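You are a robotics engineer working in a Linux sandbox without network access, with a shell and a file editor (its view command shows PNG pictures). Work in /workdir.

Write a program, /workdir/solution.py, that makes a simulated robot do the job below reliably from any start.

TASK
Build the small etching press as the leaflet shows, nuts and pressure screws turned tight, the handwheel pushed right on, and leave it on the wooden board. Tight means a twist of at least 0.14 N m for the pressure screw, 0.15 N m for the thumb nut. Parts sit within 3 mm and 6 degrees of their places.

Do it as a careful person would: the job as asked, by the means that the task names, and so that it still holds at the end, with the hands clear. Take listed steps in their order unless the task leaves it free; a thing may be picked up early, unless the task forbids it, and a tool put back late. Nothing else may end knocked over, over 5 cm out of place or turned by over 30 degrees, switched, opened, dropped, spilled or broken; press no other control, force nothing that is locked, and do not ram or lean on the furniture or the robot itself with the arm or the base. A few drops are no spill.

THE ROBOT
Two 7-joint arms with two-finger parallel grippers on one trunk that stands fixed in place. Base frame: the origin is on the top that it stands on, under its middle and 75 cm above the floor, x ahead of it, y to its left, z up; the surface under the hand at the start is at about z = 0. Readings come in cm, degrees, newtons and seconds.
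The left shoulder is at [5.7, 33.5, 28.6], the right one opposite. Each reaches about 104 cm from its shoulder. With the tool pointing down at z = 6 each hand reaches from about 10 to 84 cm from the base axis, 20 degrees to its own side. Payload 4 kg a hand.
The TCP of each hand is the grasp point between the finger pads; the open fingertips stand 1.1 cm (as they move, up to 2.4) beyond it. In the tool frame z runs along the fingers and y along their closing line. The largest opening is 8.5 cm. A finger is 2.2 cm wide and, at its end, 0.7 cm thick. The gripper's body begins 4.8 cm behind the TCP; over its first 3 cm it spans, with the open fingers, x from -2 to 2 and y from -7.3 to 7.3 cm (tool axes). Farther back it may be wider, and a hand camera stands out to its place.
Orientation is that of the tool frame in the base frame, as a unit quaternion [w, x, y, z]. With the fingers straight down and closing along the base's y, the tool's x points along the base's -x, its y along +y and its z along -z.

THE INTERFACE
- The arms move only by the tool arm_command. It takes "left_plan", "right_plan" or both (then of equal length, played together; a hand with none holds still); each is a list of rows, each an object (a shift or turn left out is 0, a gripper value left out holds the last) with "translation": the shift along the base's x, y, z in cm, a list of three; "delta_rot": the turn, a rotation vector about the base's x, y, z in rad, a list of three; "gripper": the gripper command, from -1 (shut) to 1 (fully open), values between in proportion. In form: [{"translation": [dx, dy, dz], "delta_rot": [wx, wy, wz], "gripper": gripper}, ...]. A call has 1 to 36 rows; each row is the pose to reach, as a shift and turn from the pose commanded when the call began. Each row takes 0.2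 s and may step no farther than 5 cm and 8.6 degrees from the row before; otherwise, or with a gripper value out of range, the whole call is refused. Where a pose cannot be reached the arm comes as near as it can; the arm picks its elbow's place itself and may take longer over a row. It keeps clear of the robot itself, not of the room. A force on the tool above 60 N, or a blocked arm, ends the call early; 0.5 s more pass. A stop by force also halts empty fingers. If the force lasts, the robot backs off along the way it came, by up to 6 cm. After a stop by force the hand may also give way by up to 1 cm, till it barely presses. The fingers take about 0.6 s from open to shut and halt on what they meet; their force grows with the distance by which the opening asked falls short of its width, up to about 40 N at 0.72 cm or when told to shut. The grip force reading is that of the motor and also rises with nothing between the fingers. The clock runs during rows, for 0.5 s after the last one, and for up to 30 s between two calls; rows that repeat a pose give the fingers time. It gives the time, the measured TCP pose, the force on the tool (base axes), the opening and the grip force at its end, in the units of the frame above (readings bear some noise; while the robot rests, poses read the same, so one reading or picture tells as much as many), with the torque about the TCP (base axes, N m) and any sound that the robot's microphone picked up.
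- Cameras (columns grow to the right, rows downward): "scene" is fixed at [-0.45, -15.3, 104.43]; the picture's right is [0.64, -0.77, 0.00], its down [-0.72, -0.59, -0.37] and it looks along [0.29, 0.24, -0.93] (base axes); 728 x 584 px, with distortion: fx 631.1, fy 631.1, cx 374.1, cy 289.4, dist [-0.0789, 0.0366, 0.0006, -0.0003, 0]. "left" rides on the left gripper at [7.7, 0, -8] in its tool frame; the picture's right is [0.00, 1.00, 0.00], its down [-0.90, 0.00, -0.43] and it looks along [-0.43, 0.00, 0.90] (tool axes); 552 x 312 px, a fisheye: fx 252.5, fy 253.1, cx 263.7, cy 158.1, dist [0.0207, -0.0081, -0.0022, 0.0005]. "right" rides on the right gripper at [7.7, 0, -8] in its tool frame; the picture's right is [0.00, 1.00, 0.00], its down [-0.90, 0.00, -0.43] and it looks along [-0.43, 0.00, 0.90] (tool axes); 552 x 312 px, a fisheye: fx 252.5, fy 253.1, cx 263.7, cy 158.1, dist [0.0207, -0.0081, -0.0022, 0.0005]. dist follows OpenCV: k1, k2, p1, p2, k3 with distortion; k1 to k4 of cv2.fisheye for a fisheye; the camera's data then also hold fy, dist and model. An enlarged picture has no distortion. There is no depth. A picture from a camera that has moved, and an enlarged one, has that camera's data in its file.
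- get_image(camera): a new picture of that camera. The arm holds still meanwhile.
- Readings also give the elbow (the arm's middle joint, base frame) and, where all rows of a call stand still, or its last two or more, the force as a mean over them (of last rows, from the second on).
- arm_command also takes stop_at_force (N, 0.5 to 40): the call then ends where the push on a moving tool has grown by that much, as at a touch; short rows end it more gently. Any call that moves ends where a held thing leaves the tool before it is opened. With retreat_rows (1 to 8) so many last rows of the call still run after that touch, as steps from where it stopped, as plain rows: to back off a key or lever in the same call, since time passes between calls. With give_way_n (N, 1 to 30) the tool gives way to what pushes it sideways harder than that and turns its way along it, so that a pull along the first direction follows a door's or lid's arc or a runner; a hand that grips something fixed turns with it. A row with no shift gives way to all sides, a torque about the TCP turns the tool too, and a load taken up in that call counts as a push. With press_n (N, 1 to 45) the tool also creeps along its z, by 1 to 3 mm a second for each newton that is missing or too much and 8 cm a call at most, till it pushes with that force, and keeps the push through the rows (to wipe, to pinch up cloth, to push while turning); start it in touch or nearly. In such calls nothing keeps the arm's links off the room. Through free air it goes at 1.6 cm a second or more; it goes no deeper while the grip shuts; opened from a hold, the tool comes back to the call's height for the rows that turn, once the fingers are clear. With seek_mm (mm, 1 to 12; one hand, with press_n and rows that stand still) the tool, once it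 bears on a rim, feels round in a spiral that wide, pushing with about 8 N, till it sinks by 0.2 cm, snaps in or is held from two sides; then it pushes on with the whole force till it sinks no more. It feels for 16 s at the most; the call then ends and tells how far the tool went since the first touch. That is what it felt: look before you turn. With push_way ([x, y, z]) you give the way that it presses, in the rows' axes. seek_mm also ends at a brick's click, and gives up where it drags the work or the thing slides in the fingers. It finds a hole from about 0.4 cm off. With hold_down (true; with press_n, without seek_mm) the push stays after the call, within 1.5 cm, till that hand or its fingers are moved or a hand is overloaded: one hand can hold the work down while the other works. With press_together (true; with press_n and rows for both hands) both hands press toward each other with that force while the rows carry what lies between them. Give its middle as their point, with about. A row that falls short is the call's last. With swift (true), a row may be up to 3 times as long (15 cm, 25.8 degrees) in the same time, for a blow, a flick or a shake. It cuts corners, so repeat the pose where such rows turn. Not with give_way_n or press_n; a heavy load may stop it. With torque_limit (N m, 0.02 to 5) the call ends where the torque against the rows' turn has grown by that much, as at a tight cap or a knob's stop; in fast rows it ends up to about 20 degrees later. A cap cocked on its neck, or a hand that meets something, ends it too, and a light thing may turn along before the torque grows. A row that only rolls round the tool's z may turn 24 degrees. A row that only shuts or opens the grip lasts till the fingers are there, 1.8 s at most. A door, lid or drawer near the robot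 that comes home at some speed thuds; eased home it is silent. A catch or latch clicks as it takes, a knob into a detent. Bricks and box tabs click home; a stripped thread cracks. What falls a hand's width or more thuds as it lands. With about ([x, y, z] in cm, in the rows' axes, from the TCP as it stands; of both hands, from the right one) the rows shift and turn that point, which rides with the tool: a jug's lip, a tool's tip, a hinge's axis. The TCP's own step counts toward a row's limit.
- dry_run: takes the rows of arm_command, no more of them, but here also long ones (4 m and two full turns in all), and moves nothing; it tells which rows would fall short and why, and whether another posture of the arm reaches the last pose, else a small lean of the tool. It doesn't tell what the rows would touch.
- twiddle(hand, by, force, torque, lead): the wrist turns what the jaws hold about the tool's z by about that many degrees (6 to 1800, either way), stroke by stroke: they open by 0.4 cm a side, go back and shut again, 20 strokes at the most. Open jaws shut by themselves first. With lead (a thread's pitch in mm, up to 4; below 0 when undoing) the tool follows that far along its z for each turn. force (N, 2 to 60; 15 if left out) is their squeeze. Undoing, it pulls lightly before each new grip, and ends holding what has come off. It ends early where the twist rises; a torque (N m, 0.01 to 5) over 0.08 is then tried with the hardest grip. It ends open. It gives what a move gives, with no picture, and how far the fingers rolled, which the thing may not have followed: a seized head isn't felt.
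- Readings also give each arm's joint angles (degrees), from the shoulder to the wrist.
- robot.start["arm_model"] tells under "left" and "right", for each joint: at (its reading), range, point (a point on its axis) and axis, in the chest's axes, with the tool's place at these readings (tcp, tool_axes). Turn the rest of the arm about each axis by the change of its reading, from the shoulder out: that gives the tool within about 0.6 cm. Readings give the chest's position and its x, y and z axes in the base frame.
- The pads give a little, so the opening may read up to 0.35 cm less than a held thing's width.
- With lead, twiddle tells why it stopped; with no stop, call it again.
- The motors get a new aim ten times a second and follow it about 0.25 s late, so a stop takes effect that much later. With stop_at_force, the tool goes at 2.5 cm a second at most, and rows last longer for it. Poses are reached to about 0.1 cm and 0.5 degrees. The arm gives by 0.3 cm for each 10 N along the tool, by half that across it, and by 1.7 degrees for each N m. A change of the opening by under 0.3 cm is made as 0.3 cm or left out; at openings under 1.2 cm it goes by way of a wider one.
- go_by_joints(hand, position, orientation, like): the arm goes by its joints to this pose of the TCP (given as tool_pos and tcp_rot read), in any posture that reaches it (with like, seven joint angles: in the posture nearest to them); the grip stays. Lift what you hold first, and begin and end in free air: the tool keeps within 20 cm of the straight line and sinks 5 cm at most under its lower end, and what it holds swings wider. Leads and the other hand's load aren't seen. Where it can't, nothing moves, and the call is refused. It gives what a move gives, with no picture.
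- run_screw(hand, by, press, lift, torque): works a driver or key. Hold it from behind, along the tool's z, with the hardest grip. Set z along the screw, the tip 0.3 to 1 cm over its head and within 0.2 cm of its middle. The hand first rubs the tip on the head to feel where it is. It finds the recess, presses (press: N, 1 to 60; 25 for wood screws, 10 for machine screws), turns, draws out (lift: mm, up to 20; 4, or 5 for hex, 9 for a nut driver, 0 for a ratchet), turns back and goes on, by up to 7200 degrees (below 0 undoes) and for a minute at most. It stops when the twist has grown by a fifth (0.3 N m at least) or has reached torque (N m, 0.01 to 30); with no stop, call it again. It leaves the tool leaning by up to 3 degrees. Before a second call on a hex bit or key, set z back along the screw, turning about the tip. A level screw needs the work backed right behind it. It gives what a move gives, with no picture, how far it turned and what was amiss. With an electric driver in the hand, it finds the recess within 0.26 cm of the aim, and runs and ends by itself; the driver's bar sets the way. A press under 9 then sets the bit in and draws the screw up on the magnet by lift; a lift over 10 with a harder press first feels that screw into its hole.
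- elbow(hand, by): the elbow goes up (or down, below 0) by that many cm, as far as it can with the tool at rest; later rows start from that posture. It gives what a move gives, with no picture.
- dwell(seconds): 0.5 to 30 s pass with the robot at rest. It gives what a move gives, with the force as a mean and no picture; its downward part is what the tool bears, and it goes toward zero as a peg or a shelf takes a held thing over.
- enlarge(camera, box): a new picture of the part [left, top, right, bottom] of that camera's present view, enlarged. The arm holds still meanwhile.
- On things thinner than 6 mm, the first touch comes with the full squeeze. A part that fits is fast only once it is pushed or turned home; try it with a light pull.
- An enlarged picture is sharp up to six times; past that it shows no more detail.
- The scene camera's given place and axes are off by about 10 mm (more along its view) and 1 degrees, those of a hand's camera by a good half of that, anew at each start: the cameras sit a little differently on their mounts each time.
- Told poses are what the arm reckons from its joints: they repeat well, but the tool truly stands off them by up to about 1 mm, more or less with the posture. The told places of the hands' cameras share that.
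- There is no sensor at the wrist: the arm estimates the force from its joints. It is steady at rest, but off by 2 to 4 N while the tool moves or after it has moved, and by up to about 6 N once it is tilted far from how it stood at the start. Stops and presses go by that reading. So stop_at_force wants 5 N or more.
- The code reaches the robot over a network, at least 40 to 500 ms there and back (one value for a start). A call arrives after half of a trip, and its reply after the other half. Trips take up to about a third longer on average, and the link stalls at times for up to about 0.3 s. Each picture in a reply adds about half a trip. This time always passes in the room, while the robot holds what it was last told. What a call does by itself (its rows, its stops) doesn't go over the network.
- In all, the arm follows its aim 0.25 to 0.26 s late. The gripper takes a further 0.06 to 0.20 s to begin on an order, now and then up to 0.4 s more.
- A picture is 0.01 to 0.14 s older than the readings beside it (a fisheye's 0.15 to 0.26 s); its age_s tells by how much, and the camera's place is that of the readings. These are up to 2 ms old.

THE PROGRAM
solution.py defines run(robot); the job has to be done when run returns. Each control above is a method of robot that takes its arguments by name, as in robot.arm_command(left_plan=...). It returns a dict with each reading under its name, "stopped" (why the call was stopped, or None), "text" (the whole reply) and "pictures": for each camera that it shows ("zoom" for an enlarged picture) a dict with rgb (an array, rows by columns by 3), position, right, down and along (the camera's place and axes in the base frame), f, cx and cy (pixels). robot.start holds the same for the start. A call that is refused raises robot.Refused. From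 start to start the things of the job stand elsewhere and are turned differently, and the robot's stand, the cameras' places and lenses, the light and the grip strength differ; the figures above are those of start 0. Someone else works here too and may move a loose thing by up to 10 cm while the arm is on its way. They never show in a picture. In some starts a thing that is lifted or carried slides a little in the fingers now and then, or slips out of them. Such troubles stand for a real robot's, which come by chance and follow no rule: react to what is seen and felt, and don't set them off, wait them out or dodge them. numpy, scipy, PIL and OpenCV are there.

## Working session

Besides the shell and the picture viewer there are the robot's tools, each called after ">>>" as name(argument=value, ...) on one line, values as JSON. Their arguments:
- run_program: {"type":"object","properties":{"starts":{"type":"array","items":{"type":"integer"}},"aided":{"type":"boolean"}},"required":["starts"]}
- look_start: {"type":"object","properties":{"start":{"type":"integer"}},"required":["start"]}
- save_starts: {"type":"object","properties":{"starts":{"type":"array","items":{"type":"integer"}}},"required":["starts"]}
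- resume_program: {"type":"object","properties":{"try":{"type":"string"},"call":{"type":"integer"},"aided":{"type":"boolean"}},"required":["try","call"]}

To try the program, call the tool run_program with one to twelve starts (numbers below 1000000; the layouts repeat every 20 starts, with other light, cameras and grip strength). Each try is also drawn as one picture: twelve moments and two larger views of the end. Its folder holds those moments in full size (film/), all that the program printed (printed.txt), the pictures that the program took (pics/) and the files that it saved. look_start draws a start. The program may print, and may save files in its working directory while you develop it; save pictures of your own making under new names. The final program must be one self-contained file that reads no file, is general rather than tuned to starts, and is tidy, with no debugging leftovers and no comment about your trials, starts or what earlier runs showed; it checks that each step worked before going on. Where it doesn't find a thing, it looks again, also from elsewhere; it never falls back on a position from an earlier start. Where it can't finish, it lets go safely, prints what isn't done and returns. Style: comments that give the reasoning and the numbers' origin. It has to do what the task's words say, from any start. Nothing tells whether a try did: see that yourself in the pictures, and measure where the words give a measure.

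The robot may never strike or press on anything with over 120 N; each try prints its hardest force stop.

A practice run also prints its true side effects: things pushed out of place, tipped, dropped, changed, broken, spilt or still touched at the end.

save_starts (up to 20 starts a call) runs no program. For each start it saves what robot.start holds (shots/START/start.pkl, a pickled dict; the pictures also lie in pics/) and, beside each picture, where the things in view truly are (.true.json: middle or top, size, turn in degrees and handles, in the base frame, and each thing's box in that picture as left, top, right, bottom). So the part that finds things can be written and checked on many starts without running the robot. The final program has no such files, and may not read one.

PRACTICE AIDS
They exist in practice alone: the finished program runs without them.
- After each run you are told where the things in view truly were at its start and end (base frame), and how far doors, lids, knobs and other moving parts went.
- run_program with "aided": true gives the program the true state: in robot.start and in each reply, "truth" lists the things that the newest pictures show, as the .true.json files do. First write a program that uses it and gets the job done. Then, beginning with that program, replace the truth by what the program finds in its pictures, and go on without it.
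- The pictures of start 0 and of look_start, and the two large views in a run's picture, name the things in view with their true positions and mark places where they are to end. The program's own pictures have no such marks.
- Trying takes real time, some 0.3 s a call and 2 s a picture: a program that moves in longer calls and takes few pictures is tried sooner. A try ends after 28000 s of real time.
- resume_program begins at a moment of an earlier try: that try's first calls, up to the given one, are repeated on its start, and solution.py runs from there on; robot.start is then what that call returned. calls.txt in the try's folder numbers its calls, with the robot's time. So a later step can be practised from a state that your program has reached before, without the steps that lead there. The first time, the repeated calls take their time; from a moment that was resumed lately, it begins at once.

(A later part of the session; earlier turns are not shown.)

```bash
cd /workdir && cat src/f_bench.py
```

```text
# ----------------------------------------------------------------------------------------------
# The bench: where the frame, the board and the loose parts are, and how the hands get about
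# ----------------------------------------------------------------------------------------------

TRAVEL = 21.0  # the TCP's height on the way: the press stands 13.2 high, the wheel hangs 5 below


class GiveUp(Exception):
    """The job can't go on."""


def fit(shape, picture, pose, spread, reach, screens=(), pivot=None):
    """The pose that suits the picture best, and the share of the edges that match then.

    spread is how far it may shift along and turn about the axes of pivot (else its own), and
    reach how many cm its edges may be off.
    """
    pivot = pose if pivot is None else pivot
    to_camera, from_pivot = inv(picture.pose), inv(pivot) @ pose
    reach = reach * picture.focal / norm(apply(to_camera, pivot[:3, 3]))
    by, match = adjust(shape, picture, lambda x: to_camera @ nudged(pivot, x) @ from_pivot, spread,
                       min(reach, 30), [(picture.fingers, picture.tool), *screens])
    return nudged(pivot, by) @ from_pivot, match


def best_of(fits):
    return max(fits, key=lambda found: found[1], default=(None, 0.0))


def padded(shape, pose, margin):
    return apply(pose, shape.bounds + margin * np.sign(shape.bounds - shape.bounds.mean(axis=0)))


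def green_patches(picture):
    """The middles of the largest green patches, in pixels."""
    mask = cv2.morphologyEx(np.uint8(tinted(picture.image, 'green')), cv2.MORPH_OPEN, np.ones((5, 5)))
    _, _, stats, middles = cv2.connectedComponentsWithStats(mask)
    return middles[1:][np.argsort(-stats[1:, cv2.CC_STAT_AREA])[:3]]


class Bench:
    def __init__(self, robot):
        self.robot = robot
        self.arms = [Arm(robot, 'left'), Arm(robot, 'right')]
        self.frame = self.board = self.busy = None
        self.loose = []  # parts, with their poses in the base frame
        self.built = []  # parts, with their poses in the frame

    def other(self, arm):
        return self.arms[arm is self.arms[0]]

    @staticmethod
    def upright(arm, x, y, z, wrist=0.0):
        """The pose there with the fingers down and the last joint at about this angle."""
        heading = math.degrees(math.atan2(y - arm.shoulder[1], x - arm.shoulder[0]))
        return tool_pose(x, y, z, heading + 180 + wrist)

    def parking(self, arm):
        """High, and swung out to its own side, where the other arm never comes."""
        x, y = arm.shoulder[:2] + (14, 29 * np.sign(arm.shoulder[1]))
        return self.upright(arm, x, y, 32)

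    def swing(self, arm, goal, opening=None):
        """To a pose in free air, in a straight line, winding the last joint the way it can go."""
        joints = arm.solve(goal)
        if joints is None:
            raise GiveUp('a pose is out of reach')
        spin = ((joints - arm.joints) * arm.axes[:, 2])[::2].sum()
        stopped = arm.move(goal, opening, 4.0, spin + wrap(turn_of(goal @ inv(arm.pose))[2] - spin))
        if not stopped and abs(arm.joints - joints).max() > 20:
            arm.go_by_joints(goal, joints)
        return stopped

    def wake(self):
        for arm in self.arms:
            arm.move(shift(z=max(0, 32 - arm.pose[2, 3])) @ arm.pose, WIDEST)
            arm.go_by_joints(self.parking(arm), arm.solve(self.parking(arm)))

    def frame_in(self, picture, near, half, yaws):
        """The frame as one picture shows it. A raw camera may be off by 1 cm and 1 degree."""
        stances = [shift(z=BOARD + z) @ turn(z=yaw) for yaw in yaws for z in range(-2, 3)]
        guesses = scan(picture, FRAME, stances, near, half, 0.15, keep=2)
        return best_of(fit(FRAME, picture, guess, [1, 1, 1, 2, 2, 2], 0.7) for _, guess in guesses)

    def find_frame(self, arm):
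        """A first, rough place of the frame: the big green thing."""
        side = np.sign(arm.shoulder[1])
        for x, y in ((32, 5), (32, -20), (34, 20)):
            self.swing(arm, tool_pose(x, y * side, 32))
            wide = arm.look(box((x - 18, x + 18), (y * side - 40, y * side + 40), (0, 5)))
            for pixel in green_patches(wide):
                near = wide.on_level(pixel, 4)
                picture = arm.look(box((-12, 12), (-12, 12), (-3, 6)) + near)
                pose, match = self.frame_in(picture, near, 3.5, range(-90, 90, 5))
                if match > 0.55:
                    self.frame = shift(*pose[:2, 3], BOARD) @ turn(z=yaw_of(pose))
                    return
        raise GiveUp('the frame is not to be seen')

    def calibrate(self, arm):
        """The camera's true seat on the hand is the one with which the frame, seen from all
        round, always stands level at one place on the board."""
        views = []
        for wrist, aside in itertools.product((120, 0, -120), (-7, 7)):
            # Views from off the middle tell a turned camera from a turned frame.
            self.swing(arm, self.upright(arm, *self.frame[:2, 3], 22, wrist) @ shift(-2, aside))
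            picture = arm.look(apply(self.frame, box((-7.5, 7.5), (-10, 10), (0, 10))))
            yaws = yaw_of(self.frame) + np.arange(-6, 7, 3)
            pose, match = self.frame_in(picture, self.frame[:2, 3], 3, yaws)
            log('cal', picture, FRAME, pose, match)
            if match > 0.6:
                views.append((arm.pose @ arm.mount, inv(picture.pose) @ pose))
        if len(views) < 5:
            return False

        def misfit(x):
            # A single view gives the frame's middle to about 0.03 cm and its turn to 0.12 degrees.
            back = inv(shift(x[6], x[7], BOARD + 5) @ turn(z=x[8]))
            errors = [back @ nudged(camera, x) @ seen @ shift(z=5) for camera, seen in views]
            return np.concatenate([np.r_[e[:3, 3] / 0.03, turn_of(e) / 0.12] for e in errors])

        best = least_squares(misfit, np.r_[np.zeros(6), self.frame[:2, 3], yaw_of(self.frame)],
                             loss='soft_l1', f_scale=2)
        log('calib', arm.side, best.x, np.sqrt(np.mean(best.fun ** 2)))
        arm.mount = nudged(arm.mount, best.x)
        self.frame = shift(*best.x[6:8], BOARD) @ turn(z=best.x[8])
        return np.sqrt(np.mean(best.fun ** 2)) < 3

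    def track_frame(self, arm, screens=()):
        """Sets the frame's pose right from where the camera is. Whether it could be seen."""
        picture = arm.look(padded(FRAME, self.frame, 1))

        def fitted(guess, reach):
            hiding = [(part.shape, guess @ part.pose) for part in self.built] + list(screens)
            return fit(FRAME, picture, guess, [.3, .3, .03, .1, .1, .5], reach, hiding)

        pose, match = fitted(self.frame, 0.25)
        if match < 0.7:
            stances = [shift(z=BOARD) @ turn(z=yaw_of(self.frame) + yaw) for yaw in range(-12, 13, 3)]
            guesses = scan(picture, FRAME, stances, self.frame[:2, 3], 3, 0.12)
            pose, match = best_of([(pose, match)] + [fitted(guess, 0.4) for _, guess in guesses])
        log('frame', *[picture] * (match < 0.7), FRAME, pose, match)
        if match > 0.55:
            self.frame = pose
        return match > 0.55

    def find_board(self, arm):
        self.swing(arm, self.raised(arm, shift(*self.frame[:2, 3], 0) @ HALF_ROUND @ DOWN, 34))
        picture = arm.look(apply(self.frame, box((-18, 18), (-46, 46), (0, 0))))
        stances = [shift(z=BOARD) @ turn(z=yaw_of(self.frame) + yaw) for yaw in range(-20, 21)]
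        for _, guess in scan(picture, PLANK, stances, self.frame[:2, 3], 10, 0.3):
            pose, match = fit(PLANK, picture, guess, [1, 1, .01, .01, .01, 1], 1)
            log('board', picture, PLANK, pose, match)
            if match > 0.4:
                self.board = pose
                return True
        return False

    # Finding the loose parts

    def things(self, but=None):
        """Everything known, as shapes with their poses."""
        return ([(FRAME, self.frame)] + [(p.shape, self.frame @ p.pose) for p in self.built if p is not but]
                + [(p.shape, p.pose) for p in self.loose if p is not but])

    def level(self, point):
        """The height of the top under this point."""
        return BOARD if (abs(apply(inv(self.board), [*point[:2], 0])[:2]) < (15, 41)).all() else 0.0

    def identify(self, kind, picture, near, half, but=None):
        """The pose of a part of this kind near a point (or None), and what the find is worth:
        the amount of edge that it explains, since a plainer outline often fits a richer one."""
        distance = norm(picture.pose[:3, 3] - near)
        cell = max(distance / 300, kind.shape.radius / 45)
        others = [(shape, pose) for shape, pose in self.things(but)
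                  if norm(pose[:3, 3] - near) < shape.radius + kind.shape.radius + 4]
        finds = []
        for rest in kind.rests:
            stances = kind.stances(rest, self.level(near), cell)
            for score, guess in scan(picture, kind.shape, stances, near, half, cell, keep=2):
                pose, match = fit(kind.shape, picture, guess, [.3, .3, .03, .3, .3, 5], 3 * cell,
                                  others, shift(*guess[:3, 3]))
                shown = len(kind.shape.seen_from(apply(inv(pose), picture.pose[:3, 3])))
                if match > 0.45 and match + score > 1.2 and not self.taken(kind.shape, pose, but):
                    finds.append((pose, (match + score - 1) * shown * (1.1 if rest is kind.rests[0] else 1)))
        return best_of(finds)

    def taken(self, shape, pose, but=None):
        """Whether a known thing fills a good part of that place."""
        return any((other.distance(apply(inv(at) @ pose, shape.inner)) < 0.1).mean() > 0.1
                   for other, at in self.things(but) if norm(at[:3, 3] - pose[:3, 3]) < 20)

    def survey(self, yaw=180):
        """Four overlapping pictures along the board, searched in tiles of 11 cm: within one of
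        those a part looks about the same."""
        pictures = []
        for y in (30, 10, -10, -30):
            middle = self.board @ shift(y=y)
            above = shift(*middle[:2, 3], 30) @ turn(z=yaw_of(middle) + yaw) @ DOWN @ shift(3)
            arm = min(self.arms, key=lambda arm: norm(above[:2, 3] - arm.shoulder[:2])
                      + 15 * (arm is not self.busy))
            self.travel(arm, self.raised(arm, above, 0), WIDEST)
            pictures.append(arm.look(apply(middle, box((-16, 16), (-16, 16), (0, 1)))))
        tiles = [apply(self.board, (x, y, 0)) for x in (-11, 0, 11) for y in np.arange(-38.5, 39, 11)]
        views = [min(pictures, key=lambda p: abs(p.project(tile) - p.size / 2).max()) for tile in tiles]
        self.loose = []
        for kind in KINDS.values():
            missing = kind.count - sum(part.kind is kind for part in self.built)
            cell = max(0.12, kind.shape.radius / 35)
            stances = [pose for rest in kind.rests[:2] for pose in kind.stances(rest, BOARD, cell)]
            guesses = [(score, pose, picture) for tile, picture in zip(tiles, views) if missing
                       for score, pose in scan(picture, kind.shape, stances, tile, 6, cell)]
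            guesses = [(guess, picture) for score, guess, picture in sorted(guesses, key=lambda entry: -entry[0])
                       if score > 0.55 and not self.taken(kind.shape, guess)]
            finds = [self.identify(kind, picture, guess[:3, 3], 2) for guess, picture in guesses[:3 * missing + 2]]
            for pose, worth in sorted(finds, key=lambda found: -found[1]):
                if missing and worth and not self.taken(kind.shape, pose):
                    self.loose.append(Part(kind, pose))
                    missing -= 1
            log('survey', kind.name, missing, *[p.pose for p in self.loose if p.kind is kind])
        log('survey', pictures[0]); log('survey', pictures[1]); log('survey', pictures[2]); log('survey', pictures[3])

    # Getting about

    def room(self, arm, tool, opening, things):
        """The least gap between the hand and these things, the table and the robot."""
        hand = hand_shape(round(opening, 1))
        spots = apply(tool, np.vstack([hand.points, hand.corners]))
        # Behind the board the leaflet stands, leaning back by 30 degrees.
        behind = 16.5 + 0.55 * spots[:, 2] - apply(inv(self.board), spots)[:, 0]
        # The robot keeps a hand 7 cm from an arm's foot and 9.5 from its shoulder and the trunk.
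        posts = [np.hypot(*(spots[:, :2] - each.shoulder[:2]).T)
                 - np.where((spots[:, 2] > 20) & (each is not arm), 9.5, 7) for each in self.arms]
        gaps = [spots[:, 2].min() - self.level(tool[:3, 3]), behind.min(), np.min(posts),
                np.hypot(*spots[:, :2].T).min() - 9.5]
        for shape, pose in things:
            if norm(pose[:3, 3] - tool[:3, 3]) < shape.radius + 14:
                gaps.append(shape.distance(apply(inv(pose), spots)).min())
                gaps.append(hand.distance(apply(inv(tool) @ pose, shape.points[::7])).min())
        return min(gaps)

    def raised(self, arm, pose, by):
        """The pose so much higher, and as far toward the frame as it takes to be in reach."""
        pose = shift(z=by) @ pose
        way = (self.frame[:2, 3] - pose[:2, 3]) / (norm(self.frame[:2, 3] - pose[:2, 3]) + 1e-9)
        for step in np.arange(0, 25, 1.5):
            moved = shift(*way * step) @ pose
            if arm.solve(moved) is not None and (
                    self.board is None or self.room(arm, moved, WIDEST, []) > 0):
                return moved
        return None

    def aloft(self, arm, pose):
        return self.raised(arm, pose, max(0, TRAVEL - pose[2, 3]))

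    def rise(self, arm):
        if arm.pose[2, 3] < TRAVEL - 0.5:
            goal = self.aloft(arm, arm.pose)
            return arm.move(shift(z=TRAVEL - arm.pose[2, 3]) @ arm.pose if goal is None else goal)
        return None

    def park(self, arm):
        self.rise(arm)
        self.swing(arm, self.parking(arm), WIDEST)

    def travel(self, arm, goal, opening=None, rise=True):
        """Up, across and down to a pose, with the other arm parked. Gives why it stopped, or None."""
        if self.busy not in (None, arm):
            self.park(self.busy)
        self.busy = arm
        if not rise:
            return arm.move(goal, opening)
        return (self.rise(arm) or self.swing(arm, self.aloft(arm, goal), opening)
                or (arm.move(goal) if goal[2, 3] < TRAVEL else None))

    def view(self, arm, shape, pose, but=None, avoid=None):
        """Brings the camera above a shape, on the side from which the most of it shows, and if
        an earlier camera pose is to be avoided, well away from that."""
        middle = apply(pose, shape.bounds.mean(axis=0))

        def merit(tool):
            eye = (tool @ arm.mount)[:3, 3]
            points = apply(pose, shape.points[shape.seen_from(apply(inv(pose), eye), 60)])
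            hidden = [other.hides(apply(inv(at), points), apply(inv(at), eye)) for other, at in self.things(but)
                      if norm(at[:3, 3] - middle) < 15]
            return (-np.any(hidden, axis=0).mean() - norm(turn_of(tool @ inv(arm.pose))) / 1800
                    - norm(tool[:2, 3] - middle[:2]) / 30 - (avoid is not None and norm(eye - avoid[:3, 3]) < 10))

        # At 17 the fingertips clear the finished press by 2.7 cm.
        tools = [self.raised(arm, tool_pose(*middle[:2], 17, yaw) @ shift(-3), 0) for yaw in range(0, 360, 45)]
        self.travel(arm, max((tool for tool in tools if tool is not None), key=merit), WIDEST)

    def strain(self, arm, tool, openings, things, least):
        """How ill a pose suits the arm: by lean, by joints near their ends and by lack of room.
        None if it can't be taken, or leaves less room than least."""
        lean = math.degrees(math.acos(min(1, -tool[2, 2])))
        joints = arm.solve(tool) if lean < 42 else None
        if joints is None or arm.solve(shift(z=3) @ tool) is None:
            return None
        room = min(self.room(arm, tool, opening, things) for opening in openings)
        if room < least or self.aloft(arm, tool) is None:
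            return None
        return (lean / 10 + max(0, abs(joints[3] - 90) - 40) / 12 + max(0, abs(joints[6]) - 120) / 30
                + 3 * max(0, 0.6 - room))
```

```bash
cd /workdir && cat src/g_job.py
```

```text
# ----------------------------------------------------------------------------------------------
# The job
# ----------------------------------------------------------------------------------------------

TWIST = 0.25  # N m: the 0.15 asked for, and a margin for the wrist's rough reckoning


class Step:
    """A part's place in the frame. Going along way, the part meets the frame entry cm before its
    place and is let go of short cm before it. Later it is set right if it is over play cm off."""

    def __init__(self, name, seat, entry, short=0.0, play=0.2, grips=None, pitch=0.0, way=(0, 0, -1)):
        self.kind, self.seat, self.entry, self.short = KINDS[name], seat, entry, short
        self.grips, self.play, self.pitch = grips or self.kind.grips, play, pitch
        self.way = np.array(way, float)
        self.part = Part(self.kind, seat)

    def before(self, distance):
        return shift(*-distance * self.way) @ self.seat

    def lacking(self, pose):
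        """How far a pose in the frame still lies before the place."""
        return (self.seat - pose)[:3, 3] @ self.way


def leaflet():
    """The steps in the leaflet's order. Heights follow from the stack: slot floor 1.4, block 0.7
    under the journal, lower roller 2.6 + 1.4, bed 0.6, upper roller 1.8, cheeks 7.8, bridge 0.8.
    The threads are M6 and M8; they take hold about six turns before they are home."""
    sides = (5.5, -5.5)
    return ([Step('bearing block', shift(x, 0, 2.2), 6.4) for x in sides]
            + [Step('lower roller', shift(z=2.6), 5.7)]
            + [Step('guide roller', shift(0, y, 3.2), 1.7) for y in (-6.2, 6.2)]
            + [Step('bed', shift(z=4.0), 5.7, play=0.14), Step('upper roller', shift(z=6.4), 1.9, play=0.12)]
            + [Step('bearing block', shift(x, 0, 6.8) @ turn(y=180), 1.8, 1.3, grips=[TOP_GRIP]) for x in sides]
            + [Step('bridge', shift(x, 0, 8.2), 1.9) for x in sides]
            + [Step('thumb nut', shift(x, y, 8.6), 1.1, 0.6, pitch=1.0) for x in sides for y in (2.7, -2.7)]
            + [Step('pressure screw', shift(x, 0, 7.6), 1.0, 0.75, pitch=1.25) for x in sides]
            + [Step('handwheel', shift(-7.7, 0, 6.4), 2.4, 1.2, way=(1, 0, 0))])


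class Plan:
    """Which arm takes which part with which grip; the turns pick among the part's equal poses."""

    def __init__(self, arm, grip, part, take_turn, put_turn, short):
        self.arm, self.grip, self.part, self.short = arm, grip, part, short
        self.take, self.put_turn = part.pose @ take_turn @ grip.pose, put_turn


class Job(Bench):
    def prepare(self):
        self.wake()
        self.find_frame(self.arms[0])
        for arm in self.arms:
            if self.busy is not None:
                self.park(self.busy)
            self.busy = arm
            if not (self.calibrate(arm) or self.calibrate(arm)):
                raise GiveUp(f'the {arm.side} camera could not be set true')
        if not self.find_board(self.busy):
            raise GiveUp('the board is not to be seen')
        self.survey()

    # Taking a part up

    def plan(self, step):
        """The easiest way to bring one of the loose parts to the step's place, or None."""
        best, least = None, math.inf
        for arm, grip in itertools.product(self.arms, step.grips):
            puts = []
            for put_turn in step.kind.turns:
                # A leaning hand may have to let go early; the part then slides down its slot.
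                for short in step.short + np.arange(0, 4 if grip.lean else 0.1, 0.5):
                    tool = self.frame @ step.before(short) @ put_turn @ grip.pose
                    strain = self.strain(arm, tool, (grip.width, min(WIDEST, grip.width + 0.8)),
                                         self.things(), 0.25 if grip.lean else 0.02)
                    first = self.frame @ step.before(step.entry + 1.2) @ put_turn @ grip.pose
                    if strain is not None and self.strain(arm, first, (grip.width,), [], 0) is not None:
                        puts.append((strain, tool, put_turn, short))
                        break
            for part, take_turn in itertools.product(self.loose, step.kind.turns):
                if part.kind is step.kind and puts:
                    tool = part.pose @ take_turn @ grip.pose
                    strain = self.strain(arm, tool, (grip.width, min(WIDEST, grip.width + 1.2)),
                                         self.things(part), 0.1)
                    for more, put, put_turn, short in puts if strain is not None else ():
                        # Turning costs time, and swings a long part about.
                        cost = (strain + more + 0.7 * (arm is not self.busy)
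                                + norm(turn_of(put @ inv(tool))) / 1000 * (2 + step.kind.shape.radius))
                        if cost < least:
                            best, least = Plan(arm, grip, part, take_turn, put_turn, short), cost
        log('plan', step.kind.name, least, *([best.arm.side, best.take @ inv(DOWN), best.short] if best else []))
        return best

    def fetch(self, step):
        """Takes up a part for the step. Gives the plan."""
        for attempt in range(6):
            plan = self.plan(step)
            if plan is None:
                self.survey((180, 90, -90)[attempt % 3])
                continue
            arm, part, grip = plan.arm, plan.part, plan.grip
            self.travel(arm, self.raised(arm, plan.take, 7), WIDEST)
            picture = arm.look(padded(part.shape, part.pose, 1.5))
            pose, _ = self.identify(part.kind, picture, part.pose[:3, 3], 1.5, part)
            if pose is None:
                log('gone', picture)
                self.survey()
                continue
            log('take', picture, part.shape, pose)
            part.pose = pose
            take = min((pose @ each @ grip.pose for each in part.kind.turns),
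                       key=lambda tool: norm(turn_of(tool @ inv(plan.take))))
            if norm(turn_of(take @ inv(plan.take))) < 20 and self.take(arm, take, grip, 1.2):
                self.loose.remove(part)
                arm.move(shift(z=3) @ arm.pose, step=1)
                return plan
        raise GiveUp(f'no {step.kind.name} could be taken up')

    def take(self, arm, tool, grip, slack):
        """Down round the part, with the fingers that much wider, and shut. Whether they have it."""
        opening = min(WIDEST, grip.width + slack)
        stopped = (arm.move(shift(z=4) @ tool, opening) or arm.settle(shift(z=2.5) @ tool, 0.08)
                   or arm.move(tool, step=1, stop_at_force=10))
        if not stopped and abs(arm.grip(0) - grip.width) < 0.25:
            st(arm, 'shut')
            arm.holding = grip.width
            return True
        st(arm, 'missed')
        arm.grip(opening)
        arm.move(shift(z=4) @ arm.pose, step=1)
        return False

    def let_go(self, arm, width):
        arm.grip(min(WIDEST, width + 0.8))
        arm.move(shift(z=max(5, 14 - arm.pose[2, 3])) @ arm.pose, step=1.5)

    # Putting it in

    def in_hand(self, arm, shape, held):
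        """The part's pose in the tool. Between flat pads it can only slide along x and z, and
        tip about y."""
        picture = arm.look(padded(shape, arm.pose @ held, 1.0))
        pivot = arm.pose @ shift(z=tip_depth(arm.opening) - 0.5)

        def fitted(x, z, tip):
            slid = nudged(pivot, [x, 0, z, 0, tip, 0]) @ inv(pivot) @ arm.pose @ held
            return fit(shape, picture, slid, [.2, .05, .2, .5, 2, .5], 0.3, self.things(), pivot)

        pose, match = fitted(0, 0, 0)
        if match < 0.65:
            pose, match = best_of(fitted(*slide) for slide in itertools.product(
                (0, -.4, .4), (0, .4, .8), (0, -8, 8)))
        log('held', picture, shape, pose, match, 'slid', inv(pivot) @ pose @ inv(arm.pose @ held) @ pivot)
        if match < 0.5:
            raise Slipped
        return inv(arm.pose) @ pose

    def aim(self, arm, step, screens):
        """The step's place as the camera sees it from here. The part in the hand is seen from the
        same spot, so what is wrong with the camera's place drops out."""
        if not self.track_frame(arm, screens):
            raise GiveUp('the frame is lost')
        if step.kind.shape is not SCREW:
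            return self.frame
        # A screw goes into the bridge's hole, and the bridge has 0.06 cm of play on its studs.
        bridge = min((part for part in self.built if part.shape is BRIDGE),
                     key=lambda part: norm(part.pose - step.seat))
        picture = arm.look(padded(BRIDGE, self.frame @ bridge.pose, 0.3))
        pose, match = fit(BRIDGE, picture, self.frame @ bridge.pose, [.05, .05, .01, .1, .1, .5], 0.15,
                          self.things(bridge)[1:] + screens)
        log('bridge', picture, BRIDGE, pose, match, inv(self.frame) @ pose)
        return pose @ inv(bridge.pose) if match > 0.6 else self.frame

    def insert(self, step, plan):
        """Brings the part in till it is to be let go of. Whether it went in."""
        arm, shape, held = plan.arm, step.kind.shape, inv(plan.grip.pose)
        frame, wheel = self.frame, shape is WHEEL

        def tool(distance):
            return frame @ step.before(distance) @ plan.put_turn @ inv(held)

        def lacking():
            return step.lacking(inv(frame) @ arm.pose @ held)

        # The wheel's hub grips its shaft with about 9 N; all else goes in freely.
        push = dict(step=0.15 if step.pitch or wheel else 0.3, stop_at_force=16 if wheel else 8)
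        for attempt in range(4):
            # Level with its shaft, the wheel would be hidden by the pressure screw's knob.
            self.travel(arm, shift(z=5 if wheel else 0.3) @ tool(step.entry + 1.2), rise=attempt == 0)
            held = self.in_hand(arm, shape, held)
            frame = self.aim(arm, step, [(shape, arm.pose @ held)])
            way = frame[:3, :3] @ step.way
            for distance in (0.9, 0.5):
                arm.move(tool(step.entry + distance))
            arm.settle(tool(step.entry + 0.2), 0.025, way)
            log('off', (arm.pose - tool(step.entry + 0.2))[:3, 3], turn_of(arm.pose @ inv(tool(0))))
            end = plan.short - (0.4 if step.pitch or wheel else 0)
            arm.move(tool(end), **push)
            st(arm, f'in {lacking():.2f}')
            # In by half its way, or by 0.35 cm, a part is past the rim that it could have met.
            if lacking() > step.entry - min(0.35, (step.entry - plan.short) / 2) - 0.5 * wheel:
                arm.play([{}] * 3, press_n=8, seek_mm=2, push_way=list(way))
                arm.move(shift(*way * (lacking() - end)) @ arm.pose, **push)
                st(arm, f'sought {lacking():.2f}')
            if lacking() < plan.short + (0.18 if step.pitch else 0.35):
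                return True
            arm.move(tool(step.entry + 1.2), step=1)
        return False

    def press_down(self, arm, step):
        """An upper block drops the last bit by itself, and may hang on its journal. The shut
        fingers press it home, a little outward so that they miss the roller's barrel."""
        top = apply(self.frame, step.seat[:3, 3] * (1.05, 1, 1)) + (0, 0, 0.8 + tip_depth(0))
        tool = tool_pose(*top, yaw_of(arm.pose @ inv(DOWN)))
        arm.move(shift(z=2) @ tool, 0)
        arm.move(shift(z=-0.5) @ tool, step=0.4, stop_at_force=10)
        st(arm, f'pressed {arm.pose[2, 3] - top[2]:.2f}')
        arm.move(shift(z=5) @ tool, step=1.5)

    def tighten(self, arm, step):
        """Turns a nut or screw down, two turns at a time. It is tight once it stands at its place
        and a new grip can't turn it on. Whether it got there."""
        grip, lacking = step.grips[0], step.short
        for _ in range(12):
            rolled, tight = arm.twiddle(720, step.pitch, TWIST)
            lacking = max(0, lacking - rolled / 3600 * step.pitch)
            pose = self.measure(arm, step, (lacking, lacking + 0.25))
            if pose is None:
                return False
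            lacking = max(0, step.lacking(pose))
            st(arm, f'turned {rolled} {tight} {lacking:.2f} {arm.joints[6]}')
            if tight and lacking < 0.15 and rolled < 15:
                return True
            # The strokes leave the hand a little askew.
            middle = apply(self.frame, (*pose[:2, 3], step.seat[2, 3] + lacking + grip.pose[2, 3]))
            arm.settle(tool_pose(*middle, yaw_of(arm.pose @ inv(DOWN))), 0.06)
        return False

    def find_flats(self, step):
        """Turns the wheel's place to suit the roller's hexagon: the hub has 4 degrees of play."""
        roller = next(part for part in self.built if part.shape is UPPER_ROLLER)
        arm, camera = self.busy, None
        for _ in range(3):
            self.view(arm, HEX_END, self.frame @ roller.pose, roller, camera)
            self.track_frame(arm)
            axle, camera = self.frame @ roller.pose, arm.pose @ arm.mount
            picture = arm.look(padded(HEX_END, axle, 1))
            pose, match = best_of(fit(HEX_END, picture, axle @ turn(x=angle), [.1, .1, .05, 10, .1, .1], 0.15,
                                      self.things(roller), axle @ shift(-8)) for angle in (0, -20, 20))
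            log('hex', picture, HEX_END, pose, match, inv(self.frame) @ pose)
            if match > 0.75:
                phase = wrap(turn_of(inv(self.frame) @ pose)[0], 60)
                step.seat = step.part.pose = shift(*step.seat[:3, 3]) @ turn(x=phase)
                return
        raise GiveUp("the roller's hexagon is not to be seen")

    def push_on(self, arm, step, lacking, force):
        """The hand would meet the pressure screw's knob before the wheel is home. So the edges of
        the fingers, 6.4 cm apart, push its rim the rest of the way, up to a hard stop."""
        def tool(distance, grip):
            return self.frame @ shift(*step.before(distance)[:3, 3]) @ grip.pose

        grips = [Grip(6.4, (-.6 - 1.1, 0, -1), yaw, roll=roll) for yaw in (180, 0) for roll in (0, -20, 20)]
        strains = [[self.strain(arm, tool(distance, grip), (6.4,), self.things(step.part), 0.1)
                    for distance in (0, lacking + 0.6)] for grip in grips]
        options = [(sum(pair) + norm(turn_of(tool(0, grip) @ inv(arm.pose))) / 100, k)
                   for k, (grip, pair) in enumerate(zip(grips, strains)) if None not in pair]
        if not options:
            raise GiveUp('the handwheel is out of reach')
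        grip = grips[min(options)[1]]
        self.travel(arm, shift(z=8) @ tool(lacking + 0.6, grip), 6.4)
        arm.move(tool(lacking + 0.6, grip), step=1, stop_at_force=10)
        arm.move(tool(-1.2, grip), step=0.15, stop_at_force=force)
        st(arm, f'pushed {(arm.pose - tool(0, grip))[:3, 3]}')
        arm.move(tool(lacking + 0.6, grip), step=1)
        arm.move(shift(z=8) @ arm.pose, step=2)

    # Checking it

    def measure(self, arm, step, distances):
        """The pose in the frame of the step's part, looked for at these distances before its
        place, or None."""
        shape = step.kind.shape
        picture = arm.look(padded(shape, self.frame @ step.before(np.mean(distances)), 1.5))
        # Nuts and screws may stand turned any way; their 12 flats repeat every 30 degrees.
        guesses = [self.frame @ step.before(distance) @ turn(z=angle) for distance in distances
                   for angle in ((0, 10, 20) if step.pitch else (0,))]
        pose, match = best_of(fit(shape, picture, guess, [.15, .15, .15, 1, 1, 5 if step.pitch else 1], 0.3,
                                  self.things(step.part), shift(*guess[:3, 3])) for guess in guesses)
        log('measure', picture, shape, pose, match, inv(self.frame) @ pose @ inv(step.seat) @ shift(*step.seat[:3, 3]))
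        return inv(self.frame) @ pose if match > 0.6 else None

    def locate(self, arm, step, here):
        """The part's pose in the frame, or None if it shows from no side."""
        camera = None
        for attempt in range(3):
            if attempt or not here:
                self.view(arm, step.kind.shape, self.frame @ step.seat, step.part, camera)
            elif arm.opening < WIDEST - 0.3:
                arm.grip(WIDEST)
            camera = arm.pose @ arm.mount
            if self.track_frame(arm, [(step.kind.shape, self.frame @ step.seat)]):
                pose = self.measure(arm, step, np.arange(0, 1.7, 0.4))
                if pose is not None:
                    return pose
        return None

    def slide(self, step, pose):
        """Grips a part that sits a little off its place and slides it there."""
        options = [(strain + (arm is not self.busy), k, arm, each @ grip.pose, grip)
                   for k, (arm, each, grip) in enumerate(itertools.product(self.arms, step.kind.turns, step.grips))
                   for strain in [self.strain(arm, self.frame @ pose @ each @ grip.pose,
                                              (grip.width, min(WIDEST, grip.width + 0.8)), self.things(step.part), 0.05)]
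                   if strain is not None]
        if options:
            _, _, arm, hold, grip = min(options)
            tool = self.frame @ shift(*pose[:3, 3] - step.seat[:3, 3]) @ step.seat @ hold
            self.travel(arm, shift(z=max(5, 14 - tool[2, 3])) @ tool, min(WIDEST, grip.width + 0.8))
            if self.take(arm, tool, grip, 0.8):
                arm.settle(self.frame @ step.seat @ hold, 0.04)
                self.let_go(arm, grip.width)

    def check(self, step, here=True):
        """Sees that the part sits at its place, and sets it right if it is a little off."""
        for attempt in range(4):
            pose = self.locate(self.busy, step, here)
            if pose is None:
                return False
            lacking = step.lacking(pose)
            aside = norm(np.cross((pose - step.seat)[:3, 3], step.way))
            if aside < step.play and lacking < 0.2 or attempt == 3:
                return math.hypot(aside, lacking) < 0.3
            here = step.kind.shape is not WHEEL
            if step.kind.shape is WHEEL:
                self.push_on(self.busy, step, lacking, 17 + 9 * attempt)
            elif step.grips[0] is TOP_GRIP:
                self.press_down(self.busy, step)
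            else:
                self.slide(step, pose)
        return False

    def do(self, step):
        if step.kind.shape is WHEEL:
            self.find_flats(step)
        for _ in range(4):
            try:
                plan = self.fetch(step)
                arm = plan.arm
                if not self.insert(step, plan):
                    raise GiveUp(f'the {step.kind.name} does not go in')
                if step.pitch:
                    done = self.tighten(arm, step)
                    self.let_go(arm, arm.opening - 0.8)
                else:
                    self.let_go(arm, plan.grip.width)
                    if plan.grip is TOP_GRIP:
                        self.press_down(arm, step)
                    done = self.check(step, here=step.kind.shape is not WHEEL)
                if done:
                    self.built.append(step.part)
                    return
                log('NOT DONE')
            except Slipped:
                st(self.busy, 'SLIPPED'); log('slip', self.busy.look(box((-15, 15), (-15, 15), (0, 0)) + self.busy.pose[:3, 3] * (1, 1, 0)))
                self.busy.grip(WIDEST)
            self.survey()
        raise GiveUp(f'the {step.kind.name} could not be put in')
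```

```bash
cd /workdir && cat dev/log.py dev/x_7.py dev/env.py dev/sub.py dev/lg.sh dev/t_plan.py dev/fit2.py; ls runs | tail -30; df -h /workdir | tail -1
```

```text
# ---- development only ----
import pickle, time as _time
from PIL import Image
np.set_printoptions(suppress=True, linewidth=170, precision=3)
_N = [0]
def overlay(picture, items):
    im = np.clip(picture.rgb, 0, 255).astype(np.uint8).copy()
    for shape, pose in items:
        _, px, _ = edges_in(picture, shape, inv(picture.pose) @ pose, [(picture.fingers, picture.tool)], 500)
        for u in px:
            cv2.circle(im, (int(u[0] * 16), int(u[1] * 16)), 10, (255, 0, 255), -1, cv2.LINE_AA, 4)
    return im
def pstr(p):
    return f'{np.round(p[:3,3],3)} {np.round(turn_of(p),2)}'
def log(tag, *what):
    out, items, pic = [], [], None
    what = list(what)
    while what:
        w = what.pop(0)
        if isinstance(w, Picture): pic = w
        elif isinstance(w, Shape): items.append((w, what[0]))
        elif isinstance(w, np.ndarray) and w.shape == (4, 4): out.append(pstr(w))
        elif isinstance(w, float): out.append(f'{w:.3f}')
        else: out.append(str(w))
    if pic is not None:
        _N[0] += 1
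        name = f'v{_N[0]:03d}_{tag.replace(" ", "_")}'
        Image.fromarray(overlay(pic, items)).save(name + '.jpg', quality=88)
        pickle.dump(dict(data=dict(rgb=pic.rgb, f=pic.focal, cx=pic.centre[0], cy=pic.centre[1]), pose=pic.pose, tool=pic.tool,
                         opening=pic.opening, poses=[p for _, p in items]), open(name + '.pkl', 'wb'))
        out.append('-> ' + name)
    note(f'[{_CALLS[0]}|{_CALLS[1]:.0f}s]', tag, *out)
def note(*a):
    with open('log.txt', 'a') as f: print(*a, file=f)
_CALLS = [0, 0.0]
_look = Arm.look
def _look2(self, *a, **k):
    p = _look(self, *a, **k); p.opening = self.opening; return p
Arm.look = _look2
_pinit = Picture.__init__
def _pinit2(self, data, pose):
    _pinit(self, data, pose); self.rgb = data['rgb']
Picture.__init__ = _pinit2
class Spy:
    def __init__(s, r): s._r = r; s.start = r.start; s.Refused = r.Refused
    def __getattr__(s, n):
        f = getattr(s._r, n)
        def g(**k):
            _CALLS[0] += 1
            try: r = f(**k)
            except s.Refused as e:
                note('REFUSED', n, e); raise
            _CALLS[1] = r.get('time_s', _CALLS[1]) if isinstance(r, dict) else _CALLS[1]
            t = r.get('text', '')
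            extra = [l for l in t.splitlines() if l.strip() and not l.startswith(('time_s', 'left_', 'right_', 'chest', 'left joints allow', 'right joints allow'))]
            if n not in ('enlarge', 'get_image') and extra: note(f'   <{_CALLS[0]} {n}>', ' | '.join(extra)[:600])
            return r
        return g
def st(arm, tag=''):
    r = arm.reply
    log(tag, arm.side, np.round(arm.pose[:3, 3], 2), np.round(turn_of(arm.pose @ inv(DOWN)), 2), 'F', arm.force, 'M', r[arm.side + '_moment'], 'w', arm.opening, r[arm.side + '_grasp_force'])
def save_state(job, k):
    pickle.dump(dict(k=k, mounts=[a.mount for a in job.arms], frame=job.frame, board=job.board, busy=job.busy.side,
        loose=[(p.kind.name, p.pose) for p in job.loose], built=[(p.kind.name, p.pose) for p in job.built]), open(f'state{k}.pkl', 'wb'))
    note(f'STATE {k} after call {_CALLS[0]}')
def load_state(job, path):
    d = pickle.load(open(path, 'rb'))
    for a, m in zip(job.arms, d['mounts']):
        a.mount = m
        if a.side == d['busy']: job.busy = a
    job.frame, job.board = d['frame'], d['board']
    job.loose = [Part(KINDS[n], p) for n, p in d['loose']]; job.built = [Part(KINDS[n], p) for n, p in d['built']]
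    return d['k']
class _Start:
    def __init__(s, r, n):
        s._r = r; s.Refused = r.Refused; s.start = pickle.load(open(f'/workdir/shots/{n}/start.pkl', 'rb'))
    def __getattr__(s, n): return getattr(s._r, n)
def resumed(robot, n, path):
    job = Job(Spy(_Start(robot, n))); k = load_state(job, path)
    r = job.robot.dwell(seconds=0.5)
    for a in job.arms: a.note(r)
    return job, k
_TRUTH = {}
def truth(job):
    r = job.robot.get_image(camera='scene')
    Image.fromarray(r['pictures']['scene']['rgb']).save(f'scene{_CALLS[0]}.jpg')
    for t in r.get('truth') or []: note('   TRUTH', t['name'], t.get('centre', t.get('top')), t.get('yaw'), t.get('tilt'))
_survey = Job.survey
def _survey2(self, *a):
    _survey(self, *a)
    if self.built or _N[0] > 20: truth(self)
Job.survey = _survey2
def run(robot):
    job = Job(Spy(robot)); steps = leaflet()
    try:
        job.prepare()
        for k, step in enumerate(steps):
            save_state(job, k); job.do(step)
            if k in (8, 16): log('bed', job.check(steps[5], here=False))
        save_state(job, 18)
        job.park(job.busy)
        print('done')
    except Exception as e:
        import traceback; note(traceback.format_exc()); print('FAILED', len(job.built), repr(e))
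        truth(job)
import pickle,time,glob,sys,os,json
for _f in sorted(glob.glob('/workdir/src/[a-y]_*.py')): exec(compile(open(_f).read(),_f,'exec'))
np.set_printoptions(suppress=True,linewidth=170,precision=3)
class FakeRobot:
    class Refused(Exception): pass
    def __init__(s,n): s.start=pickle.load(open(f'/workdir/shots/{n}/start.pkl','rb'))
exec(compile(open('/workdir/dev/log.py').read(),'log.py','exec'))
def load(p):
    d=pickle.load(open(p,'rb')); pic=Picture(d['data'],d['pose']); pic.tool=d['tool']; pic.opening=d['opening']; pic.fingers=Bulk(finger_solids(d['opening'])); pic.poses=d['poses']; return pic
def sheet(ims,out='/tmp/a.png',cols=3):
    h=max(i.shape[0] for i in ims);w=max(i.shape[1] for i in ims)
    W=np.zeros((h*((len(ims)+cols-1)//cols),w*cols,3),np.uint8)
    for k,i in enumerate(ims): W[(k//cols)*h:(k//cols)*h+i.shape[0],(k%cols)*w:(k%cols)*w+i.shape[1]]=i
    Image.fromarray(W).save(out)
def sub(path, old, new):
    path = '/workdir/src/' + path
    s = open(path).read(); assert s.count(old) == 1, (path, old, s.count(old)); open(path, 'w').write(s.replace(old, new))
#!/bin/bash
# usage: lg.sh run_dir  -> log without tracebacks and truth
grep -v 'TRUTH\|^    \|^  File\|^Traceback' /workdir/runs/$1/log.txt | sed 's/  */ /g; s/\[ /[/g; s/ \]/]/g' | cut -c1-${2:-260}
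exec(open('/workdir/dev/env.py').read())
os.chdir('/tmp')
def things(n):
    return json.load(open(f'/workdir/shots/{n}/pics/000_scene.true.json'))['things']
def truth_job(n):
    job = Job(FakeRobot(n)); load_state(job, '/tmp/state0.pkl')
    th = things(n)
    b = [t for t in th if t['name']=='wooden board']
    c = np.array(b[0]['top'][:2]) if b else np.array([32.8,-3.9])
    d = shift(*(c - (32.8, 11.1)), 0)
    job.frame = d @ job.frame; job.board = d @ job.board
    for p in job.loose: p.pose = d @ p.pose
    for name in ('thumb nut', 'bearing block'):
        mine = [p for p in job.loose if p.kind.name == name]
        true = [t for t in th if t['name'] == name]
        odd = [t for t in true if min(norm(p.pose[:2,3]-t['centre'][:2]) for p in mine) > 1]
        left = [p for p in mine if true and min(norm(p.pose[:2,3]-t['centre'][:2]) for t in true) > 1]
        left = [min(left, key=lambda p: norm(p.pose[:2,3]-c-(5.1,-13.6)))] if name=='thumb nut' else left
        for t, p in zip(odd, left):
            p.pose = shift(*t['centre'][:2], p.pose[2,3]) @ turn(z=t['yaw']+90) @ (turn(y=180) if t['tilt']>90 else np.eye(4))
    return job
if __name__ == '__main__':
  for n in map(int, sys.argv[1:]):
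    job = truth_job(n); out = []
    for s in leaflet():
        p = job.plan(s)
        if p is None: out.append('NONE:' + s.kind.name); job.built.append(s.part); continue
        out.append(p.arm.side[0] + (f'{p.short:.1f}' if p.short != s.short else '') + (f'/{p.grip.lean}' if p.grip.lean else ''))
        job.loose.remove(p.part); job.built.append(s.part); job.busy = p.arm
    print(n, job.frame[:2,3], *out, flush=True)
exec(open('/workdir/dev/dimfit.py').read())
import glob
np.set_printoptions(suppress=True, precision=3, linewidth=170)
def ld(p):
    d=pickle.load(open(p,'rb')); q=d['data']
    return dict(T=d['pose'],f=q['f'],c=np.array([q['cx'],q['cy']]),img=cv2.GaussianBlur(q['rgb'].astype(np.float32),(0,0),0.8),rgb=q['rgb'],name=p,P=d['poses'][0] if d['poses'] else None,tool=d['tool'])
def run(build,dims,views,sigs,out,reaches=(8,5,3,2,2),step=0.12,show=6,scale=1):
    names=list(dims); x0=[dims[k][0] for k in dims]; sig=[dims[k][1] for k in dims]
    for i,v in enumerate(views):
        v['i']=i
        for j in range(6): names.append(f'p{i}_{j}'); x0.append(0); sig.append(v.get('sig',sigs)[j])
    place=lambda d,v: inv(v['T'])@nudged(v['P'],[d[f"p{v['i']}_{j}"] for j in range(6)])
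    d,sd,sh=fit(build,names,np.array(x0,float),sig,views,place,reaches,step)
    print({k:(round(float(d[k]),3),round(float(sd[k]),3)) for k in dims})
    for v in views: print(v['name'][-34:], nudged(v['P'],[d[f"p{v['i']}_{j}"] for j in range(6)])[:3,3], np.array([d[f"p{v['i']}_{j}"] for j in range(6)]))
    sheet([draw(v,sh,place(d,v),scale) for v in views[:show]],out)
    return d
004_start0
005_start0
005_start1
005_start10
005_start13
005_start4
005_start9
006_start0
007_start1
007_start11
007_start3
007_start9
008_start0
009_start0
010_start0
011_start0
012_start0
013_start0
014_start20
014_start21
014_start22
014_start23
014_start24
014_start25
014_start26
014_start27
014_start28
014_start29
014_start30
014_start31
/dev/vda        252G  3.4G   78G   5% /
```

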